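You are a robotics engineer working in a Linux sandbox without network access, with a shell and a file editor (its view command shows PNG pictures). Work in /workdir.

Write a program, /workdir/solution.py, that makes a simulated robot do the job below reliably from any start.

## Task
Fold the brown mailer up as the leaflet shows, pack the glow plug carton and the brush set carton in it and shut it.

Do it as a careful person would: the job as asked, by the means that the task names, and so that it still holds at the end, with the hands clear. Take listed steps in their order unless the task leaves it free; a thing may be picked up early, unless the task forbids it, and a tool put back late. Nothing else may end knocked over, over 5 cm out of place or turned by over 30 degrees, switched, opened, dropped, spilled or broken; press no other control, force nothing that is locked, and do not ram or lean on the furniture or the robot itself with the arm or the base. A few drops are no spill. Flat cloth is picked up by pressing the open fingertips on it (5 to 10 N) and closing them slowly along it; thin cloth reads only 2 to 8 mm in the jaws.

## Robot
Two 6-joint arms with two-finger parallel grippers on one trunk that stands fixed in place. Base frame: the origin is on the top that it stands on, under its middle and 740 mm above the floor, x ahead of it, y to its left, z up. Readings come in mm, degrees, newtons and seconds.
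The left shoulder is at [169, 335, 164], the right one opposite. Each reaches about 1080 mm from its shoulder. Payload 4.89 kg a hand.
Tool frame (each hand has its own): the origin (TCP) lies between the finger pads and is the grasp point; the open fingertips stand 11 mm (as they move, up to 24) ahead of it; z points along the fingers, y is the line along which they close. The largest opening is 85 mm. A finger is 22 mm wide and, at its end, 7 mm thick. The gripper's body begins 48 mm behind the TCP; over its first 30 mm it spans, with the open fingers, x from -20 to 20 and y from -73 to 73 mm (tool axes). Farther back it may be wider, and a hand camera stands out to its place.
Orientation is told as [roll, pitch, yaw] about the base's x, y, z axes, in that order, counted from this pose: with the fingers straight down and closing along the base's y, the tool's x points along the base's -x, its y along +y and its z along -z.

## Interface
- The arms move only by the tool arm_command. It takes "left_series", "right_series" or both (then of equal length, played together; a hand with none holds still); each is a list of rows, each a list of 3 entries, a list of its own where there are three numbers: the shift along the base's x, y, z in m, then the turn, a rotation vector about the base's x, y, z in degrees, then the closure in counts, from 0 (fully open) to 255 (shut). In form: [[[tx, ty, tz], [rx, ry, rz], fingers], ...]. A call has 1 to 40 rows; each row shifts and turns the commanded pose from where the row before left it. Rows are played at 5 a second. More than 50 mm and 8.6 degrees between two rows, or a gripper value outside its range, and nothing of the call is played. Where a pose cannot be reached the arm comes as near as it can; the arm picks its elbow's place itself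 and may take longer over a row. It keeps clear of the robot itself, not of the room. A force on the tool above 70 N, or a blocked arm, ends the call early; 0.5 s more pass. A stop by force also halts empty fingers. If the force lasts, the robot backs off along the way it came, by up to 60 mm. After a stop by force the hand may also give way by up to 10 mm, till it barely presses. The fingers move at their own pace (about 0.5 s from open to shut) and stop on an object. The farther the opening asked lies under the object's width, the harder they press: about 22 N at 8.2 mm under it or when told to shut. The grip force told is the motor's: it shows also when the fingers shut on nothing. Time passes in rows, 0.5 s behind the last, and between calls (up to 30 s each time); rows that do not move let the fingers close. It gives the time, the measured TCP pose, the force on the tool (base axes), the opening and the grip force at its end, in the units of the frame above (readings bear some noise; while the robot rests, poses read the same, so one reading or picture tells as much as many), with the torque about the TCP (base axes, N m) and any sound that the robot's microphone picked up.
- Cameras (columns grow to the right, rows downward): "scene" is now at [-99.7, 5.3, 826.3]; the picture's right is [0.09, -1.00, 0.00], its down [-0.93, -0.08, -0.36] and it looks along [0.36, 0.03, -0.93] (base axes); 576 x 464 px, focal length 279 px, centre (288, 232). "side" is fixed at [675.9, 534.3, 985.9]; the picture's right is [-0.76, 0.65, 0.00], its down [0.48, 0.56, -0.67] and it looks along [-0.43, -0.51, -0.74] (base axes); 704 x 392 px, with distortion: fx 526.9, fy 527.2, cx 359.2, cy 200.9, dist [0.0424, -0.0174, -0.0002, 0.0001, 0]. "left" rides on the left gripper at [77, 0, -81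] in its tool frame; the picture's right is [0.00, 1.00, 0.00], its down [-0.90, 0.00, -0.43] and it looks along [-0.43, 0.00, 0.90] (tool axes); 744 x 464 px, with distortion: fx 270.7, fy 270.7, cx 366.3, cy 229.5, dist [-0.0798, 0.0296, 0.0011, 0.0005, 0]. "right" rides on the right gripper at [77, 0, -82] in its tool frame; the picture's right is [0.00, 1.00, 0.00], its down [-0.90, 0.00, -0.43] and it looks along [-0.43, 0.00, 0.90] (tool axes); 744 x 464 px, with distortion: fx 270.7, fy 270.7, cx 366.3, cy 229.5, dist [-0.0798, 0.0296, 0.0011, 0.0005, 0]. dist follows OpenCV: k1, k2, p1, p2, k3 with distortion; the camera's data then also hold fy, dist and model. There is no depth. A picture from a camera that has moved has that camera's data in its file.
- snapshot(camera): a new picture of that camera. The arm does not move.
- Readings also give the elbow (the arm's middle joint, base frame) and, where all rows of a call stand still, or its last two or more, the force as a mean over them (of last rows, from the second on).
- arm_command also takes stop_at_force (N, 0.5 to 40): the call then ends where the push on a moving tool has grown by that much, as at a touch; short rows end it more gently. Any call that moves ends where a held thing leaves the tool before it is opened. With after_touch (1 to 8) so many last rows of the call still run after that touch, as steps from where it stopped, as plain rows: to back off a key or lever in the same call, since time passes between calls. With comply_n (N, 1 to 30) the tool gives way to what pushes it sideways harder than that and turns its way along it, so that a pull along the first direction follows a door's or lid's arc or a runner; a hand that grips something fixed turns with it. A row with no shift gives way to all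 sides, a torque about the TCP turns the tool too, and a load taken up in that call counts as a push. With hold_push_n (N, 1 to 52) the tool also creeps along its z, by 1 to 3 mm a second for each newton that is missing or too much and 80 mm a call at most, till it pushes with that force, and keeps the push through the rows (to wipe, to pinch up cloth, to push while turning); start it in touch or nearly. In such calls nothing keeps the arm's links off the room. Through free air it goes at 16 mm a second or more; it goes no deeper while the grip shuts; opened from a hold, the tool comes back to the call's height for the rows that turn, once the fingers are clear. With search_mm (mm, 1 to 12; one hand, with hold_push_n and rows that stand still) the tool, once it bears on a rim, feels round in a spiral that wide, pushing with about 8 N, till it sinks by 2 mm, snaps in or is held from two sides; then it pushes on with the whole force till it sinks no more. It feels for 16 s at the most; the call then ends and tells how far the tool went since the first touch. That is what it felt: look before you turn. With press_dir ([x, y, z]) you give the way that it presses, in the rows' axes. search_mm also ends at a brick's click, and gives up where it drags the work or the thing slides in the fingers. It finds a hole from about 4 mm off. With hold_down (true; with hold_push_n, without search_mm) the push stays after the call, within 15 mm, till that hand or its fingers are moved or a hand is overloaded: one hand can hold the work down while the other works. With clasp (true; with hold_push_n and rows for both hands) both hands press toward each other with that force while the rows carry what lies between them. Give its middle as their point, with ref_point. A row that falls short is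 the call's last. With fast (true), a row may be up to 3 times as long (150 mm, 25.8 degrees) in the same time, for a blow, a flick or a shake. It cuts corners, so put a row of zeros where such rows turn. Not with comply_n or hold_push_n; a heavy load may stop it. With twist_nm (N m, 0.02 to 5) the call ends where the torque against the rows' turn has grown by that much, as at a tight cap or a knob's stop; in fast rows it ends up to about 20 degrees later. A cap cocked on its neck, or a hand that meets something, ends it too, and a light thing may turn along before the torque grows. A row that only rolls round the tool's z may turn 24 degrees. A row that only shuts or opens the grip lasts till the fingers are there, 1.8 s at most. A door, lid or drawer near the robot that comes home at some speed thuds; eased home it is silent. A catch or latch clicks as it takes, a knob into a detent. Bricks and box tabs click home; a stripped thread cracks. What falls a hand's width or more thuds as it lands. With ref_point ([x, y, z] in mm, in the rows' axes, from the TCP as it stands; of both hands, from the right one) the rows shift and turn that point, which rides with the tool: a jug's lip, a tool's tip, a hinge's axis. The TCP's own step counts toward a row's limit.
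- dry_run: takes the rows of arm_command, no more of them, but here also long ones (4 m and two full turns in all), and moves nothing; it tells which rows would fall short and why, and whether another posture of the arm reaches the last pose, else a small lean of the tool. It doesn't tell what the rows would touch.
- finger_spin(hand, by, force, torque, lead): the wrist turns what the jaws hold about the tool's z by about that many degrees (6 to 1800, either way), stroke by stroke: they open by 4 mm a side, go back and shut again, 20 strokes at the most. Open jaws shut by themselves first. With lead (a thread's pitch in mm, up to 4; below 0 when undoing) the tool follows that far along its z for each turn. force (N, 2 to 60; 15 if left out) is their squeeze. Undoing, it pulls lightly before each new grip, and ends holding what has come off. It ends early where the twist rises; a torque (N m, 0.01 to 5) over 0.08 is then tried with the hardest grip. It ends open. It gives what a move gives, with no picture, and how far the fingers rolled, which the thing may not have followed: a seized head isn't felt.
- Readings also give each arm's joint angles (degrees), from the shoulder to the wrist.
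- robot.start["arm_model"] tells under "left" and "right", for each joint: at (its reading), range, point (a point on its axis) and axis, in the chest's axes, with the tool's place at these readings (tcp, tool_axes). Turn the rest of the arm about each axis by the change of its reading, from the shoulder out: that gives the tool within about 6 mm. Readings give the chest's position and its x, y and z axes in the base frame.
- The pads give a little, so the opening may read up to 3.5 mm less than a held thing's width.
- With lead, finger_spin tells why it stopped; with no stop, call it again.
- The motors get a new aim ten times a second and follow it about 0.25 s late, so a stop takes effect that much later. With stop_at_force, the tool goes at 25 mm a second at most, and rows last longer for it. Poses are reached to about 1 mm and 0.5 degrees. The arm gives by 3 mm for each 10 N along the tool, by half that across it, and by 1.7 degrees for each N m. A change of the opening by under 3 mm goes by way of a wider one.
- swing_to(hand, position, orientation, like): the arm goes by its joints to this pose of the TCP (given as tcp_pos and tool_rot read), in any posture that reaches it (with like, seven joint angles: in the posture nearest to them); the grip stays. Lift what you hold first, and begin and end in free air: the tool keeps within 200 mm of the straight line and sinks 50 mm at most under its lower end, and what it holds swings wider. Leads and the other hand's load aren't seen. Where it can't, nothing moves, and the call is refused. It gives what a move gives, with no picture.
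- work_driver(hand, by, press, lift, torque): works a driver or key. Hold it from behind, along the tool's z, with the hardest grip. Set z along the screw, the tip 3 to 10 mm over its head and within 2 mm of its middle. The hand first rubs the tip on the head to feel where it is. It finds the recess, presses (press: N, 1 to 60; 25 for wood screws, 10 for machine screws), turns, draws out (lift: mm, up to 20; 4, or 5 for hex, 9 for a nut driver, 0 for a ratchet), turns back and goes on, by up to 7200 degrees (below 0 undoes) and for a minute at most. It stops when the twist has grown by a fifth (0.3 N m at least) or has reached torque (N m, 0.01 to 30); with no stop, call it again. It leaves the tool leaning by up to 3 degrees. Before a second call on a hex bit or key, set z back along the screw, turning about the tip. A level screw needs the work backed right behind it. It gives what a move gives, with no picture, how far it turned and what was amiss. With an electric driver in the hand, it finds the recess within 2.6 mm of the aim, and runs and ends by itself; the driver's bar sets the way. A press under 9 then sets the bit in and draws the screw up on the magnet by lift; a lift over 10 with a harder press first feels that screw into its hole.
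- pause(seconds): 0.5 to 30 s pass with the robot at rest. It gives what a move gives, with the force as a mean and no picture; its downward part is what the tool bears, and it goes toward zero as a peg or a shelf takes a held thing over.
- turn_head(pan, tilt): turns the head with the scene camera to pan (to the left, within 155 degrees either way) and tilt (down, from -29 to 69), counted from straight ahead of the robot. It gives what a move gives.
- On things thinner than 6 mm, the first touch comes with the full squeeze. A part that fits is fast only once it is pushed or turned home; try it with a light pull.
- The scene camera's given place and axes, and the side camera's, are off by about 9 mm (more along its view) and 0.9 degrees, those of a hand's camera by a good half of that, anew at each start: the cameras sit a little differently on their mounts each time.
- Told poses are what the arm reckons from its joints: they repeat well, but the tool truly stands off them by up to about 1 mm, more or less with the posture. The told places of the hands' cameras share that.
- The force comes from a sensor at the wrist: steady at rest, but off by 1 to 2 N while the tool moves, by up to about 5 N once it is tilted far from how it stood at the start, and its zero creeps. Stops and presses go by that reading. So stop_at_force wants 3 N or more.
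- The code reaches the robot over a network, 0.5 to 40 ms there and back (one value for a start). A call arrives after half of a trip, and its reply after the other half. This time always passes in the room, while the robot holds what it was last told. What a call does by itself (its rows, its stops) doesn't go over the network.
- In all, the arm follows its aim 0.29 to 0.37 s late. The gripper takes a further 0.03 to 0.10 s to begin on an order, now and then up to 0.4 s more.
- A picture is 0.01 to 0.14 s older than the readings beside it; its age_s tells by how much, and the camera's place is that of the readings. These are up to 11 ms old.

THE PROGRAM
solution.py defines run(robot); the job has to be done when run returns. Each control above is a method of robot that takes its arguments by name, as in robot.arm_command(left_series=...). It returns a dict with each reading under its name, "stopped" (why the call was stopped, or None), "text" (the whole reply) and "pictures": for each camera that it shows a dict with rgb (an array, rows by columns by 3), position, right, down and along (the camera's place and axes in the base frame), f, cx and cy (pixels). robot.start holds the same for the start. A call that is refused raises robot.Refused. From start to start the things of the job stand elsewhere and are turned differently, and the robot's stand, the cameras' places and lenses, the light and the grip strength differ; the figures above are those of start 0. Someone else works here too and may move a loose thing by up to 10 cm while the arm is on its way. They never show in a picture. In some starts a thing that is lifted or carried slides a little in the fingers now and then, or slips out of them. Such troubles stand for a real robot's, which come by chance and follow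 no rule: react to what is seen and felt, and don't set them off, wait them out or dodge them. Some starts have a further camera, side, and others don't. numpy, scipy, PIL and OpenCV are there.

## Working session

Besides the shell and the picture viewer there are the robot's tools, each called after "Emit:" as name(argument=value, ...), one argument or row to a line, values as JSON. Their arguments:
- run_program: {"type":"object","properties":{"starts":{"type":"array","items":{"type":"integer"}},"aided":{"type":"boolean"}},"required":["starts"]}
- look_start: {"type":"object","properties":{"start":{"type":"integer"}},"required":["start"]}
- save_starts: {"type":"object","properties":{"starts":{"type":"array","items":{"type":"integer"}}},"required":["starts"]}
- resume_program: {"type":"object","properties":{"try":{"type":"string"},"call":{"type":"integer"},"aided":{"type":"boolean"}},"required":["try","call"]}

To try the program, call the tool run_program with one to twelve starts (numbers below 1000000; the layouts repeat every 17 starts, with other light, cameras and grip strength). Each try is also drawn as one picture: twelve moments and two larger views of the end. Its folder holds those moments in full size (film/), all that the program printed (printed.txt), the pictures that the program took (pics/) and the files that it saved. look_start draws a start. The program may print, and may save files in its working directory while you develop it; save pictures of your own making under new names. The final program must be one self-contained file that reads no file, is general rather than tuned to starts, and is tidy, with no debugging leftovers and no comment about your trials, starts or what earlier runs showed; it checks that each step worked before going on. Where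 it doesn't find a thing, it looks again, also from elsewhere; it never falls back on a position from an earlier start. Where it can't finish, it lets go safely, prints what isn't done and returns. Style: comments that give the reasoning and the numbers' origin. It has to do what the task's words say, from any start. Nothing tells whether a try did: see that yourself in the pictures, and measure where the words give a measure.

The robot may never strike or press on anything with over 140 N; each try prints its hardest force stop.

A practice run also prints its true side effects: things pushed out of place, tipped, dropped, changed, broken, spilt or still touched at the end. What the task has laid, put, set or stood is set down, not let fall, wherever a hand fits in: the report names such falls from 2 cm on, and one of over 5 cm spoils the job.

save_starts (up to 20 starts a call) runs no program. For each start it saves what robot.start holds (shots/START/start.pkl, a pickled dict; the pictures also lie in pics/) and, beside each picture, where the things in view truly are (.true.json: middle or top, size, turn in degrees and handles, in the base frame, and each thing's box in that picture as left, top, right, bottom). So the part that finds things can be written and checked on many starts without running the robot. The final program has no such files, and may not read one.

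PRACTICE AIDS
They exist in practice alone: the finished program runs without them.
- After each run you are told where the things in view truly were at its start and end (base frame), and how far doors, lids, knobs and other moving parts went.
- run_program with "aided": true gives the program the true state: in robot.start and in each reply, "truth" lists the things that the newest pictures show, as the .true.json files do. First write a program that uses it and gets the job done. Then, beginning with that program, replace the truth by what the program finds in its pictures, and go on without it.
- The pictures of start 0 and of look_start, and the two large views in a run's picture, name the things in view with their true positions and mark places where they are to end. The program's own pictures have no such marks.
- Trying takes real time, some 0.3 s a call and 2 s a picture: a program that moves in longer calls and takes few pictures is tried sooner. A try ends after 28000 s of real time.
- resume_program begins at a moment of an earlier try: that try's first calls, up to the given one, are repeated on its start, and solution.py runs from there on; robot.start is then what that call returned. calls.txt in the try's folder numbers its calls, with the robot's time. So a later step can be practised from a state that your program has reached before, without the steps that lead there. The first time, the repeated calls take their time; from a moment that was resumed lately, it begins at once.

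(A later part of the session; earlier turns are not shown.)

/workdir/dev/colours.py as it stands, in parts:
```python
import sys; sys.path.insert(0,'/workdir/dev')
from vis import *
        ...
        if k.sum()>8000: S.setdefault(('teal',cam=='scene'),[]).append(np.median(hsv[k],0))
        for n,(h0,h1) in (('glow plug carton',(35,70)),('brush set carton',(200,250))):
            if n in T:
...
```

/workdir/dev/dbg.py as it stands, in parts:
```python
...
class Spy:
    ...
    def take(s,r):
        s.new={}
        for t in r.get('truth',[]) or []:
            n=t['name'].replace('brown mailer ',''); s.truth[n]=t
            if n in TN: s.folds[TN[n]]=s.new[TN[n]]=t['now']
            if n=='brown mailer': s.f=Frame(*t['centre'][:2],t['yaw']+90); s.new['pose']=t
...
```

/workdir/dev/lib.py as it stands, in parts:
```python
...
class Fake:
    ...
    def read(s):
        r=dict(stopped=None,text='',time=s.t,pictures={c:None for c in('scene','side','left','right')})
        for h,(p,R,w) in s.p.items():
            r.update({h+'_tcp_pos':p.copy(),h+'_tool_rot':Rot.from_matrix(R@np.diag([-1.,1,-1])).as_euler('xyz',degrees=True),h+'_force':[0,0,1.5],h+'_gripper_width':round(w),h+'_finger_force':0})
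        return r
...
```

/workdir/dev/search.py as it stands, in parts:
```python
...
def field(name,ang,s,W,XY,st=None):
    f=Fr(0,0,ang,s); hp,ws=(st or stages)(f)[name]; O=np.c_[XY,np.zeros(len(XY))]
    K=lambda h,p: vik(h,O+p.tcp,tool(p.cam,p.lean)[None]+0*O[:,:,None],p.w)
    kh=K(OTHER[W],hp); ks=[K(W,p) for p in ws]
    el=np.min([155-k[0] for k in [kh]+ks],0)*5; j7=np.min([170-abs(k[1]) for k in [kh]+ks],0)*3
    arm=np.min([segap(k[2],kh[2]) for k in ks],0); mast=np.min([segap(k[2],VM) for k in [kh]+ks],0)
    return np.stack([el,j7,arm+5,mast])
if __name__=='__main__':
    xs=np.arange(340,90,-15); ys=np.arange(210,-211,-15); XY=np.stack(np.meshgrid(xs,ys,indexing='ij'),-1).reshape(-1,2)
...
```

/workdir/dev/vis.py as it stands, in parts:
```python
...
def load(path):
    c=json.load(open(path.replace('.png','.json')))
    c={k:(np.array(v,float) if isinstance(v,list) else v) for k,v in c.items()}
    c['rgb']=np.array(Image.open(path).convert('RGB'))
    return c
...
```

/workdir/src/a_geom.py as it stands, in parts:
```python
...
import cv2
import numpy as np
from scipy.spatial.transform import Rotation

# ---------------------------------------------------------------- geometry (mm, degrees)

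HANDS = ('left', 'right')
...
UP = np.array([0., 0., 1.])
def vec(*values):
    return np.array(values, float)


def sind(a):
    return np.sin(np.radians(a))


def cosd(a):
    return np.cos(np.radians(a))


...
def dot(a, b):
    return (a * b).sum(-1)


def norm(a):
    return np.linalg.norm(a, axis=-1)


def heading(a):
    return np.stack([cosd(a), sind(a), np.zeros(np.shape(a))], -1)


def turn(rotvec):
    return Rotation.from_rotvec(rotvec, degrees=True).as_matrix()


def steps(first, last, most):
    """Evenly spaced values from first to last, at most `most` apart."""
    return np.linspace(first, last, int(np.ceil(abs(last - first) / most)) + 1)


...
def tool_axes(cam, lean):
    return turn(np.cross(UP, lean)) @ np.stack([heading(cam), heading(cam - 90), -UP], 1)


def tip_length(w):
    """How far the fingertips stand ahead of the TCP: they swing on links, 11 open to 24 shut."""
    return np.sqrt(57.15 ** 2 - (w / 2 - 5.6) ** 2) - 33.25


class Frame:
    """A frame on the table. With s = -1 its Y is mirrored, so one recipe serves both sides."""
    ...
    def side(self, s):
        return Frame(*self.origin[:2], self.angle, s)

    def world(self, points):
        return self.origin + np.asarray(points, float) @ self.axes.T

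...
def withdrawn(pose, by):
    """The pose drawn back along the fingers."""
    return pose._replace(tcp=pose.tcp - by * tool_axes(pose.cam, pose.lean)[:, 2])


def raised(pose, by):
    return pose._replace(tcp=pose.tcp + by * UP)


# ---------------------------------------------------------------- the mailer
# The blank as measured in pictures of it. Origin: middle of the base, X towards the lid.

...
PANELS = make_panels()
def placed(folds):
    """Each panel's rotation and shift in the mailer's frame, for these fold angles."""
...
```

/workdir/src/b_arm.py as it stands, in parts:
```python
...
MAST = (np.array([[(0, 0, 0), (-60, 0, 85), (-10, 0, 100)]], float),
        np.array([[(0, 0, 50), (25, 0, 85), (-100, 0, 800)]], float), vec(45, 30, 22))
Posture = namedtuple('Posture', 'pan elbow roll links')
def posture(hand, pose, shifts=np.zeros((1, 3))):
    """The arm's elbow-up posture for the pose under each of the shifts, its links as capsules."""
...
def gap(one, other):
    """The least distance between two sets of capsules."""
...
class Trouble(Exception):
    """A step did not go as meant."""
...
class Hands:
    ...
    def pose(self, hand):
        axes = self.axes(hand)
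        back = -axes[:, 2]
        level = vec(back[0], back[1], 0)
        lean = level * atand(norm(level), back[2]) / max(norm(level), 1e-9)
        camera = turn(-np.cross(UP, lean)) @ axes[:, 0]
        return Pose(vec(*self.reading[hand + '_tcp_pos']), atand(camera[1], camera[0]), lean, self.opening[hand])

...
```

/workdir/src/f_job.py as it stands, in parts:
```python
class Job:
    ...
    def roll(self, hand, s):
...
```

View /workdir/pics/t.png

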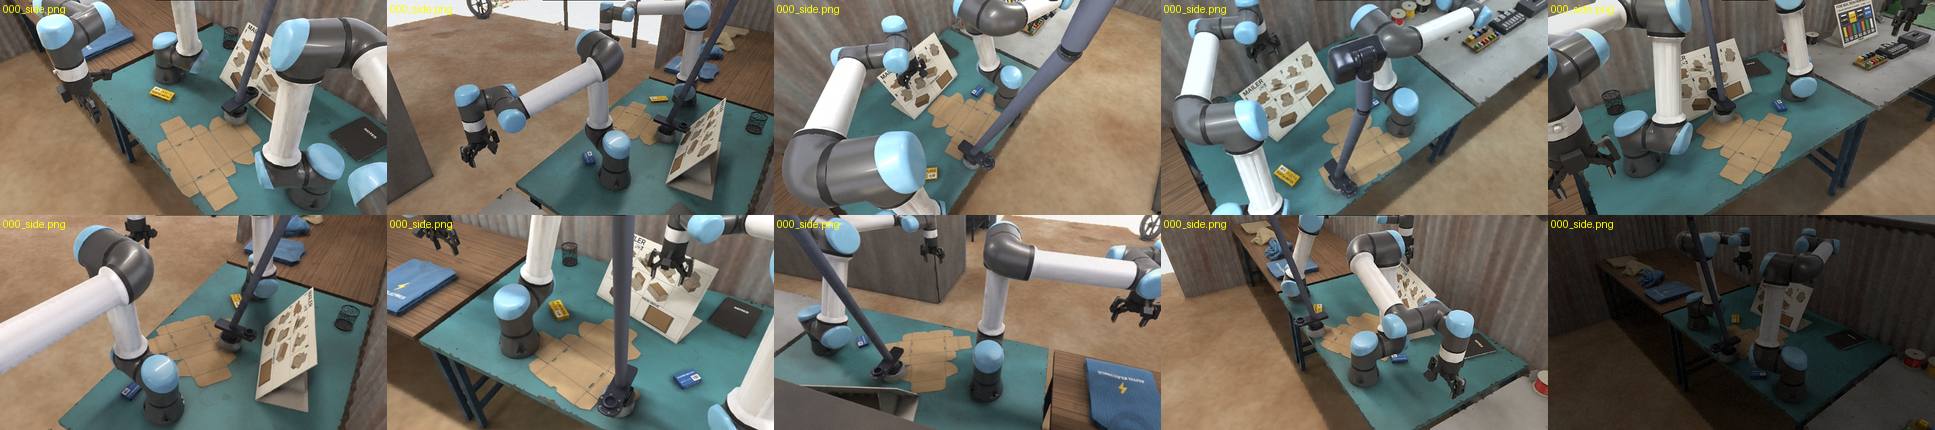

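```bash
cd /workdir; python3 - <<'EOF'
import re
p='src/a_geom.py'; s=open(p).read()
s=s.replace('''import numpy as np
from scipy.spatial''','''import numpy as np
from scipy import ndimage, sparse
from scipy.sparse.csgraph import dijkstra
from scipy.spatial''')
s+='''

def rim_points(outline, spacing):
    """Points round a flat outline, and the outward normal at each."""
    points, normals = [], []
    corners = np.array([(*corner, 0) for corner in outline], float)
    for a, b in zip(corners, np.roll(corners, -1, 0)):
        count = int(np.ceil(norm(b - a) / spacing))
        normal = np.cross(b - a, UP) / norm(b - a)
        points += [a + (b - a) * (i + 0.5) / count for i in range(count)]
        normals += [normal * np.sign(normal @ (a - corners.mean(0)))] * count
    return np.array(points), np.array(normals)


def card_points(folds):
    """Corners and edge points of all panels, in the mailer's frame."""
    return np.vstack([np.vstack([rim_points(PANELS[name].outline, 45)[0], np.pad(PANELS[name].outline, ((0, 0), (0, 1)))])
                      @ rotation.T + shift for name, (rotation, shift) in placed(folds).items()])
'''
open(p,'w').write(s)
EOF
cat > src/d_see.py <<'EOF'
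# ---------------------------------------------------------------- pictures

def colour_masks(rgb):
    """Hues as measured: mat 170-188, card 30-35, yellow carton 38-46, blue carton 215-219."""
    hsv = cv2.cvtColor(cv2.GaussianBlur(rgb, (0, 0), 0.8).astype(np.float32) / 255, cv2.COLOR_RGB2HSV)
    hue, saturation, value = np.moveaxis(hsv, 2, 0)
    return {'mat': (abs(hue - 177) < 22) & (saturation > 0.14),
            'card': (abs(hue - 31) < 14) & (saturation > 0.24) & (saturation < 0.57),
            'white': (saturation < 0.2) & (value > 1.15 * np.median(value)),
            'yellow': (abs(hue - 44) < 12) & (saturation > 0.57),
            'blue': (abs(hue - 220) < 12) & (saturation > 0.42)}


class View:
    """A picture with its camera, its colours and the pixels that the robot itself hides."""

    def __init__(self, name, picture, links):
        self.name, self.rgb = name, np.ascontiguousarray(picture['rgb'], np.uint8)
        self.position = vec(*picture['position'])
        self.axes = np.array([picture[k] for k in ('right', 'down', 'along')], float).T
        self.focal = vec(picture['f'], picture.get('fy', picture['f']))
        self.centre, self.dist = vec(picture['cx'], picture['cy']), picture.get('dist', np.zeros(5))
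        self.masks = colour_masks(self.rgb)
        hidden = np.zeros(self.rgb.shape[:2], np.uint8)
        for first, last, radius in zip(*links):
            balls = first + np.linspace(0, 1, 30)[:, None] * (last - first)
            for ball in balls[norm(balls - self.position) > radius + 25]:
                rays = ball + (radius + 8) * BALL
                pixels, ahead = self.project(rays, clip=True)
                if ahead.any():
                    cv2.fillConvexPoly(hidden, cv2.convexHull(pixels[ahead].astype(np.int32)), 1)
        self.masks['clear'] = hidden == 0

    def project(self, points, error=np.zeros(6), clip=False):
        """Pixels of these points, and which are in the picture. error: the mount's shift and turn."""
        local = ((points - self.position) @ self.axes - error[:3]) @ turn(error[3:])
        ahead = local[..., 2] > 5
        flat = local[..., :2] / np.maximum(local[..., 2:], 5)
        x, y, rr = flat[..., 0], flat[..., 1], np.minimum(dot(flat, flat), 3.5)
        k1, k2, p1, p2, k3 = self.dist
        flat = flat * (1 + rr * (k1 + rr * (k2 + rr * k3)))[..., None]
        flat += np.stack([2 * p1 * x * y + p2 * (rr + 2 * x * x), p1 * (rr + 2 * y * y) + 2 * p2 * x * y], -1)
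        pixels = self.centre + self.focal * flat - 0.5
        size = vec(*self.rgb.shape[1::-1])
        return pixels, ahead if clip else ahead & ((pixels > 2) & (pixels < size - 3)).all(-1)

    def shows(self, points, colour, error=np.zeros(6)):
        pixels, inside = self.project(points, error)
        column, row = np.moveaxis(np.where(inside[..., None], pixels + 0.5, 0).astype(int), -1, 0)
        return inside & self.masks['clear'][row, column] & self.masks[colour][row, column]


BALL = np.array([cosd(up) * heading(a) + sind(up) * UP for up in range(-75, 90, 30) for a in range(0, 360, 30)])

# ---------------------------------------------------------------- the table and what stands on it

CELL = 5
CORNER = vec(-500, -850, 0)
PLAN = CORNER + CELL * np.moveaxis(np.indices((270, 340, 1)), 0, -1)[:, :, 0]


def filled(points):
    """The convex hull of these points, on the plan."""
    mask = np.zeros(PLAN.shape[:2], np.uint8)
    cells = np.round((points - CORNER)[:, 1::-1] / CELL).astype(np.int32)
    return cv2.fillConvexPoly(mask, cv2.convexHull(cells), 1) > 0


def blobs(mask, least):
    """The patches of a plan mask that are larger than `least` square millimetres, largest first."""
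    labels, count = ndimage.label(mask)
    sizes = np.bincount(labels.ravel())
    return [labels == i for i in sorted(range(1, count + 1), key=lambda i: -sizes[i]) if sizes[i] * CELL ** 2 > least]


def grown(mask, by):
    return ndimage.distance_transform_edt(~mask) * CELL <= by


def lookup(field, points):
    cells = np.round((points - CORNER) / CELL).astype(int)
    return field[tuple(np.clip(cells[..., i], 0, n - 1) for i, n in enumerate(field.shape))]


class Room:
    """Where the table ends and how far everything else is from any point above it."""

    def __init__(self, views, covered):
        """covered: the part of the plan that the mailer and the cartons cover."""
        def seen(colour):
            return np.any([view.shows(PLAN, colour) for view in views], 0)
        self.mat = ndimage.binary_opening(seen('mat'), iterations=2)
        near = [patch for patch in blobs(self.mat, 8000) if norm(PLAN[patch]).min() < 600]
        if not near:
            raise Trouble('the table was not found')
        table = filled(PLAN[np.any(near, 0)])
        self.inside = CELL * (ndimage.distance_transform_edt(table) - ndimage.distance_transform_edt(~table))
        strange = seen('clear') & ~seen('mat') & ~grown(covered, 15) & (self.inside > 25)
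        self.height = np.zeros(table.shape)
        # The leaflet leans back from its foot by 36 degrees; the other things count as 110 mm high.
        sheets = blobs(ndimage.binary_opening(strange & seen('white')), 3000)
        if sheets:
            pieces = [sheet for sheet in sheets if norm(PLAN[sheet].mean(0) - PLAN[sheets[0]].mean(0)) < 380]
            leaflet = filled(PLAN[np.any(pieces, 0)])
            self.height = np.minimum(ndimage.distance_transform_edt(leaflet) * CELL * 1.38, 270)
            strange &= ~grown(leaflet, 25)
        for patch in blobs(ndimage.binary_opening(strange, iterations=3), 1500):
            self.height[patch] = 110
        self.arrange([])

    def arrange(self, footprints):
        """Work the distances out anew, with cartons standing on these parts of the plan."""
        height = np.max([self.height] + [25 * footprint for footprint in footprints], 0)
        solid = height[..., None] > CELL * np.arange(66)
        self.flat = CELL * ndimage.distance_transform_edt(height == 0) - CELL / 2
        self.free = CELL * ndimage.distance_transform_edt(~solid).astype(np.float32) - CELL / 2
EOF
cat > dev/off.py <<'EOF'
"""offline helpers: rooms of the saved starts"""
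import sys,pickle,json,glob; sys.path.insert(0,'/workdir/dev')
from dbg import *
from PIL import Image
class Still:
    def __init__(s,start): s.start=start
def start(n):
    d=pickle.load(open(f'/workdir/shots/{n}/start.pkl','rb')); T={}
    for f in glob.glob(f'/workdir/shots/{n}/pics/*.true.json'):
        for t in json.load(open(f))['things']: T[t['name']]=t
    return d,T
def links_of(H):
    L=[posture(h,H.pose(h)).links for h in HANDS]+[MAST]
    return np.vstack([l[0][0] for l in L]),np.vstack([l[1][0] for l in L]),np.hstack([l[2] for l in L])
def foot(t):
    f=Frame(*t['centre'][:2],t['yaw']); return filled(f.world([(a*t['size'][0]/2,b*t['size'][1]/2,0) for a in(1,-1) for b in(1,-1)]))
def room_of(n):
    d,T=start(n); H=Hands(Still(d)); m=T['brown mailer']; f=Frame(*m['centre'][:2],m['yaw']+90)
    views=[View(c,d['pictures'][c],links_of(H)) for c in ('scene',)]
    cov=np.any([filled(f.world(np.pad(p.outline,((0,0),(0,1))))) for p in PANELS.values()]+[foot(T[k]) for k in ('glow plug carton','brush set carton') if k in T],0)
    return Room(views,cov),f,T,views
ORDER=[2,3,7,9,10,12,14,0,1,4,5,6,8,11,13,15,16]
def sheet(tiles,cols,name='pics/t.png'):
    tiles=list(tiles)+[tiles[0]*0]*(-len(tiles)%cols)
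    Image.fromarray(np.vstack([np.hstack(tiles[i:i+cols]) for i in range(0,len(tiles),cols)])).save(name)
if __name__=='__main__':
    tiles=[]
    for n in ORDER:
        r,f,T,v=room_of(n); im=np.zeros(PLAN.shape,np.uint8); im[r.inside>0]=90; im[r.mat,1]=150; im[r.height>0,0]=(120+r.height[r.height>0]/2); im[~v[0].shows(PLAN,'clear'),2]=200
        im=im[::-1,::-1].copy(); cv2.putText(im,str(n),(5,20),0,0.7,(255,255,0),2); tiles.append(im)
    sheet(tiles,5)
EOF
time python3 dev/off.py
```

```text
real	0m8.945s
user	0m6.680s
sys	0m1.295s
```

View /workdir/pics/t.png

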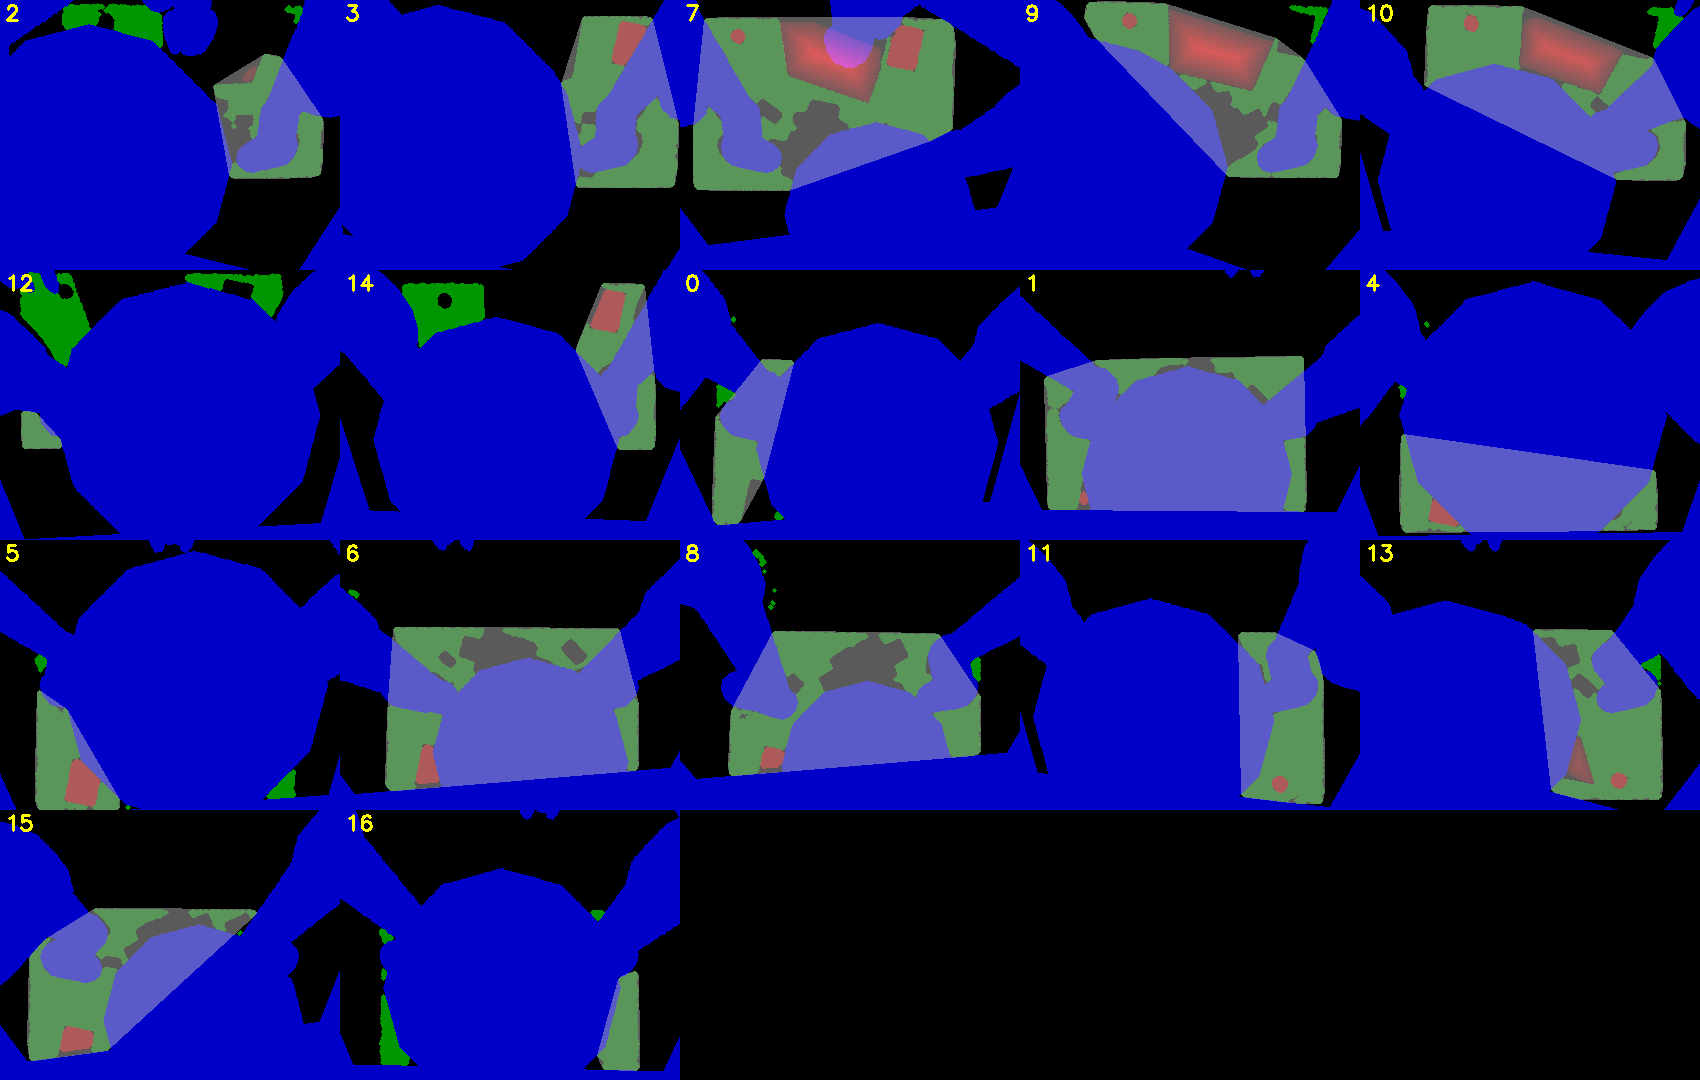

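```bash
cd /workdir; sed -i 's/(-100, 0, 800)\]\], float)/(-77, 0, 620)]], float)/' src/b_arm.py; python3 dev/off.py
```

```text
(no output)
```

View /workdir/pics/t.png

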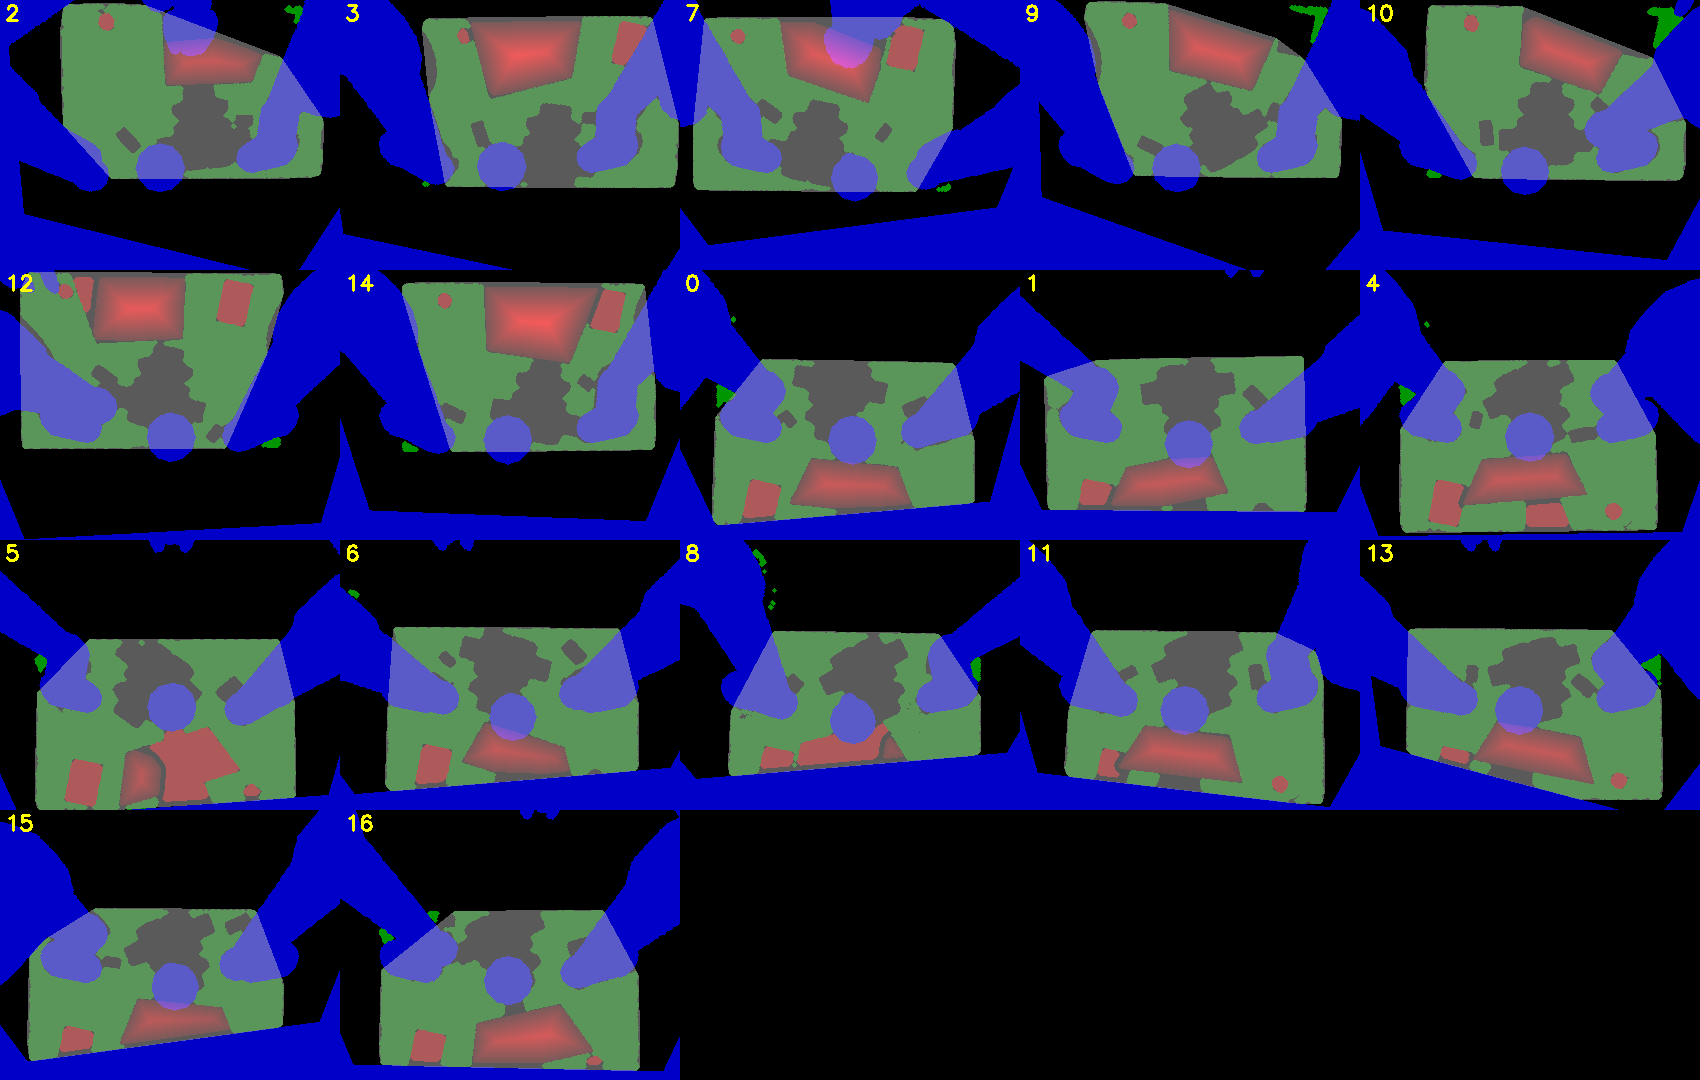

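```bash
cd /workdir; sed -i 's/(-77, 0, 620)\]\], float)/(-185, 0, 720)]], float)/' src/b_arm.py; cat > /tmp/o.py <<'EOF'
import sys; sys.path.insert(0,'/workdir/dev')
from off import *
tiles=[]
for n,c in ((3,'side'),(7,'side'),(2,'side'),(0,'scene'),(9,'scene'),(12,'left')):
    d,T=start(n); H=Hands(Still(d)); v=View(c,d['pictures'][c],links_of(H)); im=v.rgb.copy()
    e=v.masks['clear']^ndimage.binary_erosion(v.masks['clear'],border_value=1); im[e]=(255,0,0); tiles.append(cv2.resize(im,(600,400)))
sheet(tiles,3)
EOF
python3 /tmp/o.py
```

```text
(no output)
```

View /workdir/pics/t.png

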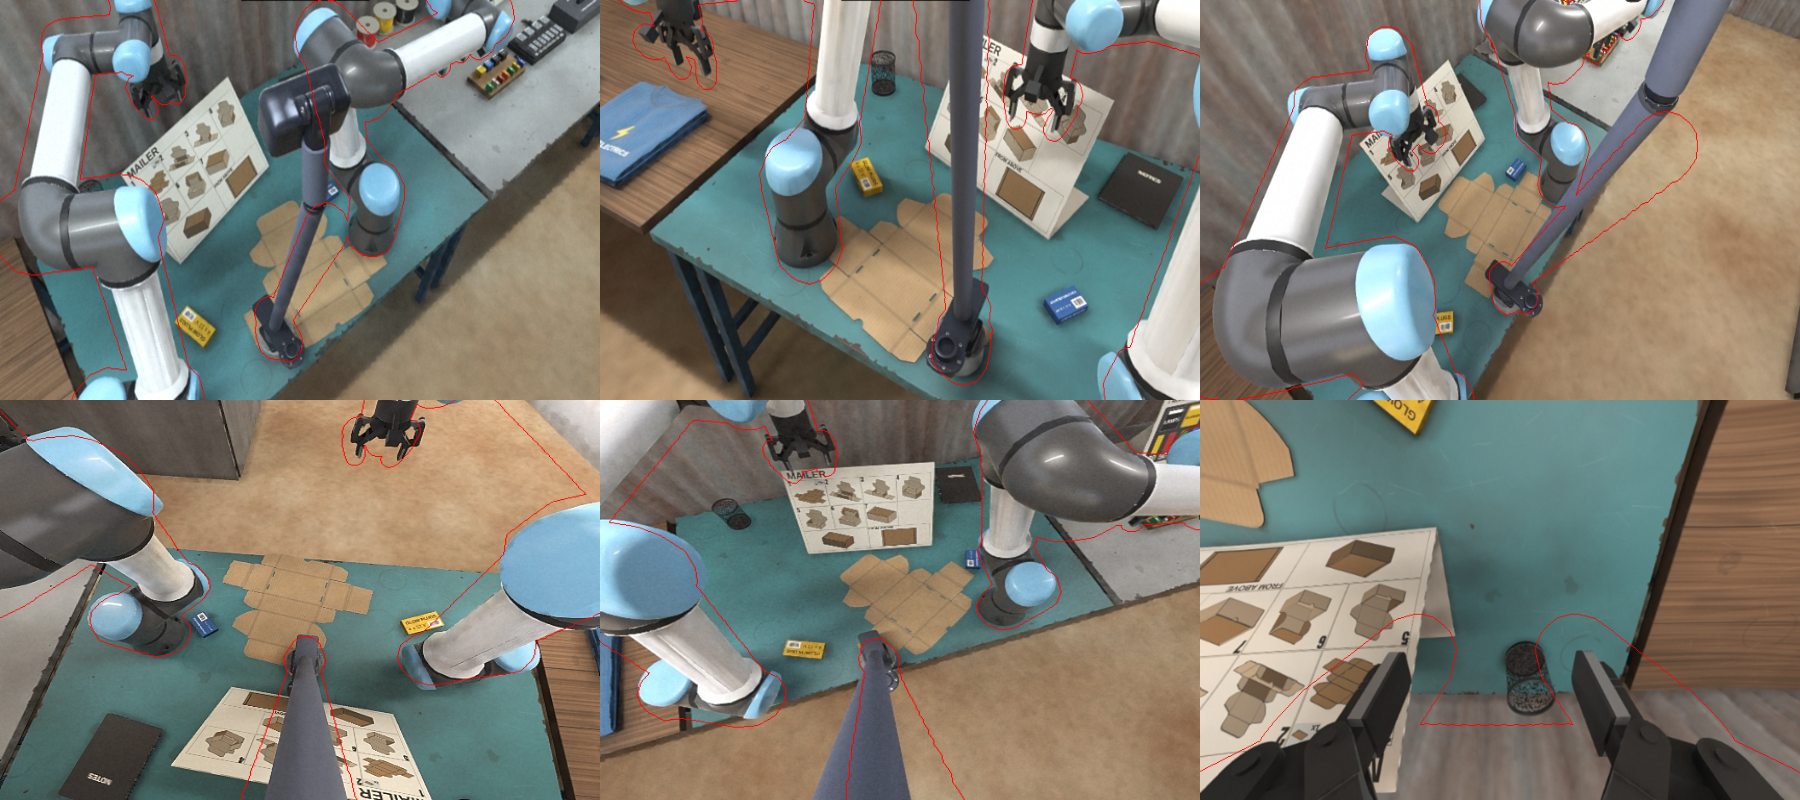

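```bash
cd /workdir; sed -i 's/(-185, 0, 720)\]\], float), vec(45, 30, 22)/(-165, 0, 700)]], float), vec(45, 30, 24)/' src/b_arm.py
cat > src/c_moves.py <<'EOF'
# ---------------------------------------------------------------- the hand movements of each fold
# All are given in the mailer's frame, with the working hand on its +Y side.

# A crease springs back to 0.6 of the angle at which it was held for some seconds, so each is
# held at about 152 degrees to stand square afterwards. Only the tuck is spared that: the lid has
# no latch and stays shut by the friction of the tuck, which must keep its spring.
DWELL = 6
STANDING = {'front': 88, 'back': 88, 'tuck': 35}
EARS = ('back ear', 'front ear')
FLAP = ('outer', 'top', 'inner')
EDGE = {'front': 65, 'tuck': 58}


def rest_pose(hand):
    """Out of the other arm's way, leaning so that the camera sees the work past the fingers."""
    return Pose(vec(300, SIGN[hand] * 330, 300), -SIGN[hand] * 90, vec(0, SIGN[hand] * 35, 0), 0)


def against(f, panel, folds, point, cam, lean=(0, 0)):
    """The shut fingertips (22 x 14 mm) laid against the outside of a panel, at this flat point."""
    rotation, shift = placed(folds)[panel]
    outward = -rotation[:, 2]
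    along = outward @ tool_axes(cam, vec(*lean, 0))
    reach = 11 * abs(along[0]) + 7 * abs(along[1]) + 12 * max(0, along[2])
    return f.tip(rotation @ vec(*point, 0) + shift + reach * outward, cam, 0, lean)


def edge_pose(f, panel, y, cam, u, a=0):
    """The side of the shut fingertips at u from the hinge of a panel's free edge that stands at angle a."""
    hinge, azimuth = {'front': (-54, 180), 'tuck': (224, 0)}[panel]
    out = heading(azimuth)
    point = vec(hinge, y, CARD / 2) + (u * cosd(a) + 1.8 * sind(a)) * out + (u * sind(a) - 1.8 * cosd(a)) * UP
    return f.tip(point, cam, 0, a / 5 * out[:2], off=(-11 * np.sign(cosd(cam - azimuth)), 0))


def edge_hold(f, panel, y):
    """On the base, in line with the push on that edge, leaning away from it."""
    return f.tip((35, y, CARD), 90, 0, (4, 0)) if panel == 'front' else f.tip((-25, y, CARD), 90, 0, (-12, 0))


def front_grip(f, front, y, w=0):
    """Pinching the front wall as it stands."""
    return f.tip((-54 - 28 * cosd(front), y, CARD / 2 + 28 * sind(front)), 90, w, (front - 90, 0))


def tuck_grip(f, back, y, w=0):
    """Pinching the tuck upright, with the lid and the back wall raised as one by `back`."""
    return f.tip((54 + 170 * cosd(back), y, 16 + 170 * sind(back)), 90, w)


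def flap_hold(f, y):
    """On the far side flap, beyond the ears, so that a wall can lie over the base."""
    return f.tip((0, y, CARD), -90, 60, (0, (y + 205) * -0.6))


def back_sweep(f, cam):
    def at(a, r):
        return against(f, 'back', {'back': a}, (54 + r, 35), cam)
    start = f.tip((250, 35, 70), cam)
    there = [raised(start, 130), start] + [at(a, 156) for a in steps(38, 128, 8)]
    there += [at(128, 100), at(130, 50), at(142, 50), at(154, 50)]
    back = [at(140, 50), at(128, 50), at(126, 156)] + [at(a, 156) for a in steps(118, 78, 8)]
    return there, back + [raised(back[-1], 70)]


def front_sweep(f, cam):
    def at(a):
        return against(f, 'front', {'front': a}, (-54 - 50, 35), cam, (-15, 0))
    start = f.tip((-132, 35, 10), cam, 0, (-15, 0))
    there = [withdrawn(start, 90), start] + [at(a) for a in steps(35, 154, 10)]
    return there, [at(a) for a in (135, 115, 95, 75)] + [withdrawn(at(70), 60)]


def ear_sweep(f, ear):
    x, lean = (82, (-18, 42)) if ear == 'back ear' else (-80, (-8, 25))

    def at(a):
        return against(f, (ear, 1), {**STANDING, (ear, 1): a}, (x, 127), 180, lean)
    start = f.tip((np.sign(x) * 92, 150, 28), 180, 0, lean)
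    there = [withdrawn(start, 70), start] + [at(a) for a in steps(-25, 153, 12)]
    return there, [at(a) for a in (135, 115, 95, 75)] + [withdrawn(at(70), 70)]


def wing_sweep(f):
    lean = (-32, 35)

    def at(a):
        return against(f, ('wing', 1), {**STANDING, ('wing', 1): a}, (164, 122), 180, lean)
    start = f.tip((88, 130, 112), 180, 0, lean)
    there = [withdrawn(start, 90), start] + [at(a) for a in steps(-20, 153, 12)]
    return there, [at(a) for a in (135, 115, 95, 75)] + [withdrawn(at(70), 70)]


def clamp_pose(f, z=CARD, w=0, tilt=0):
    """Pinching the front wall down at its foot; tilt rocks the mailer about its far side."""
    arm = vec(0, 40.5, z)
    return f.tip(vec(-54, -90.5, 0) + turn(vec(tilt, 0, 0)) @ arm, -90, w, (0, -tilt))


def clamp_way(f):
    """In from the front, where the knuckles pass the tuck."""
    return [f.tip((-90, -50, 130), -90, 32), f.tip((-75, -50, 82), -90, 32), clamp_pose(f, 76, 32), clamp_pose(f, 8, 32)]


def roll_way(f):
    """One finger raises the side flap, tips it over the ears and draws it down inside, the other
    backing the wall. It keeps its place on the card: dragged inwards, a fingertip folds up."""
    def at(y, z, w=30, lean=20, back=7):
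        return f.tip((-20, y, z), 180, w, (-6, lean), off=(0, -w / 2 - back))

    def about(y, z, a, r):
        """The spot r from the hinge (y, z) on the outside of card that stands at angle a."""
        return y + r * cosd(a) + 1.5 * sind(a), z + r * sind(a) - 1.5 * cosd(a)
    enter = [at(245, 110, 0), at(245, 13, 0), at(219, 13, 0)]
    rise = [at(83 + 136 * cosd(a), 136 * sind(a) - 20, 0 if a < 35 else 30) for a in steps(16, 65, 7)]
    rise += [at(*about(90.5, 1.5, a, r)) for a, r in ((72, 108), (80, 103), (88, 100))]
    tip = [at(*about(90.5, 66.5, a, 34), 30, 29 - a / 10) for a in steps(100, 160, 15)]
    tip += [at(*about(84, 67, a, 20.5), w, lean, 0)
            for a, w, lean in ((170, 30, 12), (185, 30, 12), (200, 30, 11), (215, 30, 9), (232, 30, 6))]
    home = [lock_pose(f, 42, 30, 10, 81), lock_pose(f, 34, 34, 22, 80), lock_pose(f, 26, 34, 35, 80)]
    home += [lock_pose(f, z, w, 35, y) for z, w, y in ((26, 27, 83), (27.5, 20, 85), (29, 13, 86.5), (31, 0, 87.3))]
    return enter, rise, tip, home


def lock_pose(f, z, w, lean=35, y=87.3):
    """Astride the side wall, leaning so far that the palm meets its top before the fingertips meet the base."""
    return f.tip((-21 + 1.5 * lean, y, z), 180, w, (-lean, 0))


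def nudge_way(f):
    """A fingertip behind the wing rocks the back wall forward: it then settles at its most upright."""
    return [f.tip((x, 108, z), 180) for x, z in ((105, 215), (105, 135), (56, 135), (100, 135), (100, 215))]


def rim_hold(f):
    """On the outer half of the far side wall's top, outside the wing's path."""
    return f.tip((5, -92, 68), -90, 0, (0, -15), off=(-3, 0))


def fork_pose(f, lid, tuck, w=38, hinge=(53, 66.5)):
    """Fingers astride the lid's front corner: one sets the lid's angle, one the tuck's."""
    lean = np.interp(lid, (0, 55, 80), (24, -8, 0))
    corner = vec(*hinge) + 105 * vec(-sind(lid), cosd(lid))
    normals = np.array([(cosd(a), sind(a)) for a in (lid, lid + tuck)])
    across = normals @ vec(cosd(lean), -sind(lean))
    x, z = np.linalg.solve(normals, normals @ corner + CARD / 2 - across * vec(w, -w) / 2)
    return f.tip((x, 0, z), 90, w, (lean, 0))


# What each step asks of the arms, for the planner: the holding hand's pose, and telling poses of
# the working hand, each with the folds that the mailer has then.

def front_edge_needs(f, folds, y, cam):
    return edge_hold(f, 'front', y), [(edge_pose(f, 'front', y, cam, 73), folds),
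                                      (edge_pose(f, 'front', y, cam, 65, 80), {**folds, 'front': 80})]


def tuck_edge_needs(f, folds, y, cam):
    return edge_hold(f, 'tuck', y), [(edge_pose(f, 'tuck', y, cam, 66), folds),
                                     (tuck_grip(f, 0, y, 60), {**folds, 'tuck': 90}),
                                     (tuck_grip(f, 75, y), {**folds, 'back': 75, 'tuck': 15})]


def back_needs(f, folds, y, cam):
    there = back_sweep(f, cam)[0]
    return flap_hold(f, y), [(there[i], {**folds, 'back': a}) for i, a in ((1, 42), (8, 83), (14, 128), (-1, 154))]


def front_needs(f, folds, y, cam):
    there = front_sweep(f, cam)[0]
    return flap_hold(f, y), [(there[1], folds), (there[-1], {**folds, 'front': 154})]


def side_needs(f, folds):
    enter, rise, tip, home = roll_way(f)
    poses = [way[i] for way in (ear_sweep(f, EARS[0])[0], ear_sweep(f, EARS[1])[0], wing_sweep(f)[0]) for i in (1, 9, -1)]
    poses += [enter[1], tip[4], home[0], lock_pose(f, 1, 0)]
    return clamp_pose(f), [(pose, folds) for pose in poses] + [(rise[4], {**folds, ('outer', 1): 45})]


def shut_needs(f, folds):
    return rim_hold(f), [(fork_pose(f, lid, 115), {**folds, 'lid': lid, 'tuck': 115}) for lid in (0, 55, 80)]


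def front_grip_needs(f, folds, y):
    return None, [(front_grip(f, np.clip(folds['front'], 55, 90), y, 30), folds)]


def tuck_grip_needs(f, folds, y):
    return None, [(tuck_grip(f, folds['back'], y, 30), folds)]


OPTIONS = {front_edge_needs: [(y, cam) for y in (0, 45, -45) for cam in (180, 0)],
           tuck_edge_needs: [(y, cam) for y in (0, 42, -42) for cam in (0, 180)],
           back_needs: [(y, cam) for y in (-205, -175) for cam in (90, -90)],
           front_needs: [(y, cam) for y in (-205, -175) for cam in (90, -90)],
           side_needs: [()], shut_needs: [()],
           front_grip_needs: [(0,), (50,), (-50,)], tuck_grip_needs: [(0,)]}
EOF
cat > src/e_plan.py <<'EOF'
# ---------------------------------------------------------------- planning where to work
# The arms' common reach is small, so the mailer is slid to a fit place for each step. A place is
# rated by its least margin in mm; a joint's degrees count as about what the tool moves for them.

Way = namedtuple('Way', 'margin hand s option')
HOPELESS, AMPLE = -15, 30
XS, YS, ANGLES = np.arange(0, 376, 15), np.arange(-255, 256, 15), np.arange(-180, 180, 10)
SHIFTS = np.array([(x, y, 0) for x in XS for y in YS], float)
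PLACES = np.array([(x, y, angle) for angle in ANGLES for x, y, _ in SHIFTS])


def mirrored(folds, s):
    return {(name[0], s * name[1]) if isinstance(name, tuple) else name: a for name, a in folds.items()}


def spread_out(points, count):
    """So many of the points, as far apart as may be."""
    chosen = list(points[:1])
    while 0 < len(chosen) < count:
        chosen.append(points[norm(points[:, None] - np.array(chosen)).min(1).argmax()])
    return np.array(chosen).reshape(-1, 3)


def some(links, rows, columns=slice(None)):
    return links[0][rows, columns], links[1][rows, columns], links[2][columns]


class Planner:
    def __init__(self, room):
        self.room, self.shapes = room, {}

    def shape(self, folds):
        """The mailer's points, and a few of those that stand up: what lies flat passes under the robot."""
        key = str(sorted(folds.items(), key=str))
        if key not in self.shapes:
            points = card_points(folds)
            self.shapes[key] = points, spread_out(points[points[:, 2] > 12], 22)
        return self.shapes[key]

    def arm_margin(self, hand, pose, shifts=np.zeros((1, 3))):
        """The joints' limits are 159 (elbow, where the arm meets itself) and 175 (roll)."""
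        arm = posture(hand, pose, shifts)
        margin = np.min([5 * (156 - arm.elbow), 2 * (arm.elbow - 15), 3 * (170 - abs(arm.roll))], 0)
        live = margin > HOPELESS
        first, last, radii = some(arm.links, live, slice(5, None))
        clear = np.minimum(lookup(self.room.free, first), lookup(self.room.free, last)) - radii
        tips = pose.tcp + shifts[live] + tip_length(pose.w) * tool_axes(pose.cam, pose.lean)[:, 2]
        margin[live] = np.min([margin[live], clear.min(1), lookup(self.room.free, tips) - 12,
                               gap(some(arm.links, live, slice(4, None)), MAST)], 0)
        return margin, arm.links

    def margins(self, needs, folds, f, hand, option, shifts):
        """For the mailer at f under each of the shifts."""
        hold, work = needs(f, mirrored(folds, f.s), *option)
        base = f.world(np.pad(PANELS['base'].outline, ((0, 0), (0, 1))))
        margin = lookup(self.room.inside, shifts[:, None] + base).min(1) + 5
        if hold is None:
            other = posture(OTHER[hand], rest_pose(OTHER[hand]), 0 * shifts).links
        else:
            held, other = self.arm_margin(OTHER[hand], hold, shifts)
            margin = np.min([margin, held, lookup(self.room.inside, shifts + hold.tcp) - 25], 0)
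        for pose, shape in work:
            live = np.flatnonzero(margin > HOPELESS)
            if not len(live):
                break
            own, links = self.arm_margin(hand, pose, shifts[live])
            margin[live] = np.minimum(margin[live], own)
            links, live = some(links, own > HOPELESS), live[own > HOPELESS]
            points, high = (shifts[live, None] + f.world(p) for p in self.shape(shape))
            found = [margin[live], gap(links, some(other, live)) + 8, lookup(self.room.free, points).min(1)]
            if high.shape[1]:
                card = high, high + 0.1, np.zeros(high.shape[1])
                found += [gap(card, MAST), gap(card, some(links, slice(None), slice(7))), gap(card, some(other, live, slice(7)))]
            margin[live] = np.min(found, 0)
        return np.clip(margin, HOPELESS, AMPLE)

    def ways(self, needs, sides):
        return [(hand, s, option) for option in OPTIONS[needs] for s in sides for hand in HANDS]

    def best_way(self, needs, folds, f, sides=(1, -1)):
        """With the mailer where it is."""
        rated = [Way(self.margins(needs, folds, f.side(s), hand, option, np.zeros((1, 3)))[0], hand, s, option)
                 for hand, s, option in self.ways(needs, sides)]
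        return max(rated, key=lambda way: way.margin)

    def everywhere(self, needs, folds, hand, s, option):
        return np.concatenate([self.margins(needs, folds, Frame(0, 0, angle, s), hand, option, SHIFTS) for angle in ANGLES])
EOF
cat > dev/feas.py <<'EOF'
import sys; sys.path.insert(0,'/workdir/dev')
from off import *
HALF={'front':45}; LID={'back':42,'tuck':35}
def show(m,label):
    m=m.reshape(len(ANGLES),len(XS),len(YS)); tiles=[]
    for i in range(0,36,2):
        b=m[i:i+2].max(0)[::-1,::-1]; im=np.zeros(b.shape+(3,),np.uint8)+50; im[b>0]=(200,120,0); im[b>10]=(120,200,0); im[b>20]=(0,255,120)
        im=cv2.resize(im,None,fx=3,fy=3,interpolation=0); im[:,0]=im[0]=255; im[:,52]=110; cv2.putText(im,f'{label} {ANGLES[i]}',(2,75),0,0.33,(255,255,255)); tiles.append(im)
    return np.hstack(tiles)
if __name__=='__main__':
    for n in ORDER:
        r,f,T,v=room_of(n); P=Planner(r)
        print(n,[ (round(w.margin),*w[1:]) for w in (P.best_way(front_edge_needs,{},f),P.best_way(tuck_edge_needs,{},f))])
    rows=[]
    for n in map(int,sys.argv[1:]):
        r,f,T,v=room_of(n); P=Planner(r)
        for needs,folds in ((front_edge_needs,LID),(tuck_edge_needs,HALF),(back_needs,{**HALF,**LID}),(front_needs,{**STANDING,**HALF}),(side_needs,STANDING),(shut_needs,{**STANDING,**{(k,s):90 for k in EARS+FLAP+('wing',) for s in(1,-1)}}),(front_grip_needs,{**HALF,**LID})):
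            t=time.time(); m=np.max([P.everywhere(needs,folds,*w) for w in P.ways(needs,(1,-1))],0)
            print(n,needs.__name__,round(m.max()),PLACES[m.argmax()],(m>10).sum(),round(time.time()-t,1),'s'); rows.append(show(m,needs.__name__[:7]))
    if rows: Image.fromarray(np.vstack(rows)).save('pics/t.png')
EOF
python3 dev/feas.py 14 4
```

```text
2 [(9, 'right', 1, (45, 180)), (-4, 'right', 1, (0, 180))]
3 [(-10, 'right', 1, (0, 180)), (-5, 'left', -1, (-42, 0))]
7 [(13, 'left', -1, (45, 180)), (-1, 'right', -1, (42, 0))]
9 [(-15, 'left', 1, (0, 180)), (-9, 'right', -1, (0, 180))]
10 [(17, 'right', -1, (45, 180)), (16, 'left', -1, (0, 180))]
12 [(17, 'left', 1, (45, 180)), (22, 'right', 1, (0, 180))]
14 [(-2, 'right', 1, (0, 180)), (-15, 'left', 1, (0, 0))]
0 [(30, 'right', 1, (0, 180)), (0, 'left', -1, (0, 0))]
1 [(30, 'left', 1, (0, 180)), (-15, 'left', 1, (0, 0))]
4 [(30, 'left', 1, (0, 180)), (-15, 'left', 1, (0, 0))]
5 [(30, 'right', -1, (0, 180)), (-15, 'left', 1, (42, 0))]
6 [(30, 'right', 1, (0, 180)), (-15, 'left', 1, (0, 0))]
8 [(13, 'left', 1, (0, 180)), (-15, 'left', 1, (0, 0))]
11 [(30, 'left', 1, (0, 180)), (13, 'right', 1, (-42, 180))]
13 [(30, 'left', 1, (0, 180)), (-15, 'left', 1, (0, 0))]
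15 [(22, 'left', 1, (0, 180)), (5, 'right', 1, (0, 0))]
16 [(30, 'left', 1, (0, 180)), (-15, 'left', 1, (0, 0))]
14 front_edge_needs 30 [ 240.  165. -180.] 3780 50.3 s
14 tuck_edge_needs 30 [ 135. -180. -180.] 1264 48.0 s
14 back_needs 30 [ 255. -105. -180.] 1711 42.3 s
14 front_needs 30 [ 150. -120. -180.] 3641 26.4 s
14 side_needs 30 [375. 165. -30.] 626 21.6 s
14 shut_needs 30 [  90. -165. -180.] 16308 14.0 s
14 front_grip_needs 30 [  15.  -60. -180.] 5900 17.2 s
4 front_edge_needs 30 [ 240. -165. -180.] 7004 40.9 s
4 tuck_edge_needs 30 [ 270.  165. -130.] 4590 44.2 s
4 back_needs 30 [ 255. -120. -180.] 2996 39.9 s
4 front_needs 30 [ 150. -120. -180.] 4158 25.1 s
4 side_needs 30 [ 240. -150.  -70.] 2246 27.3 s
4 shut_needs 30 [  90. -165. -180.] 14110 13.4 s
4 front_grip_needs 30 [ 210. -180. -180.] 8095 16.8 s
```

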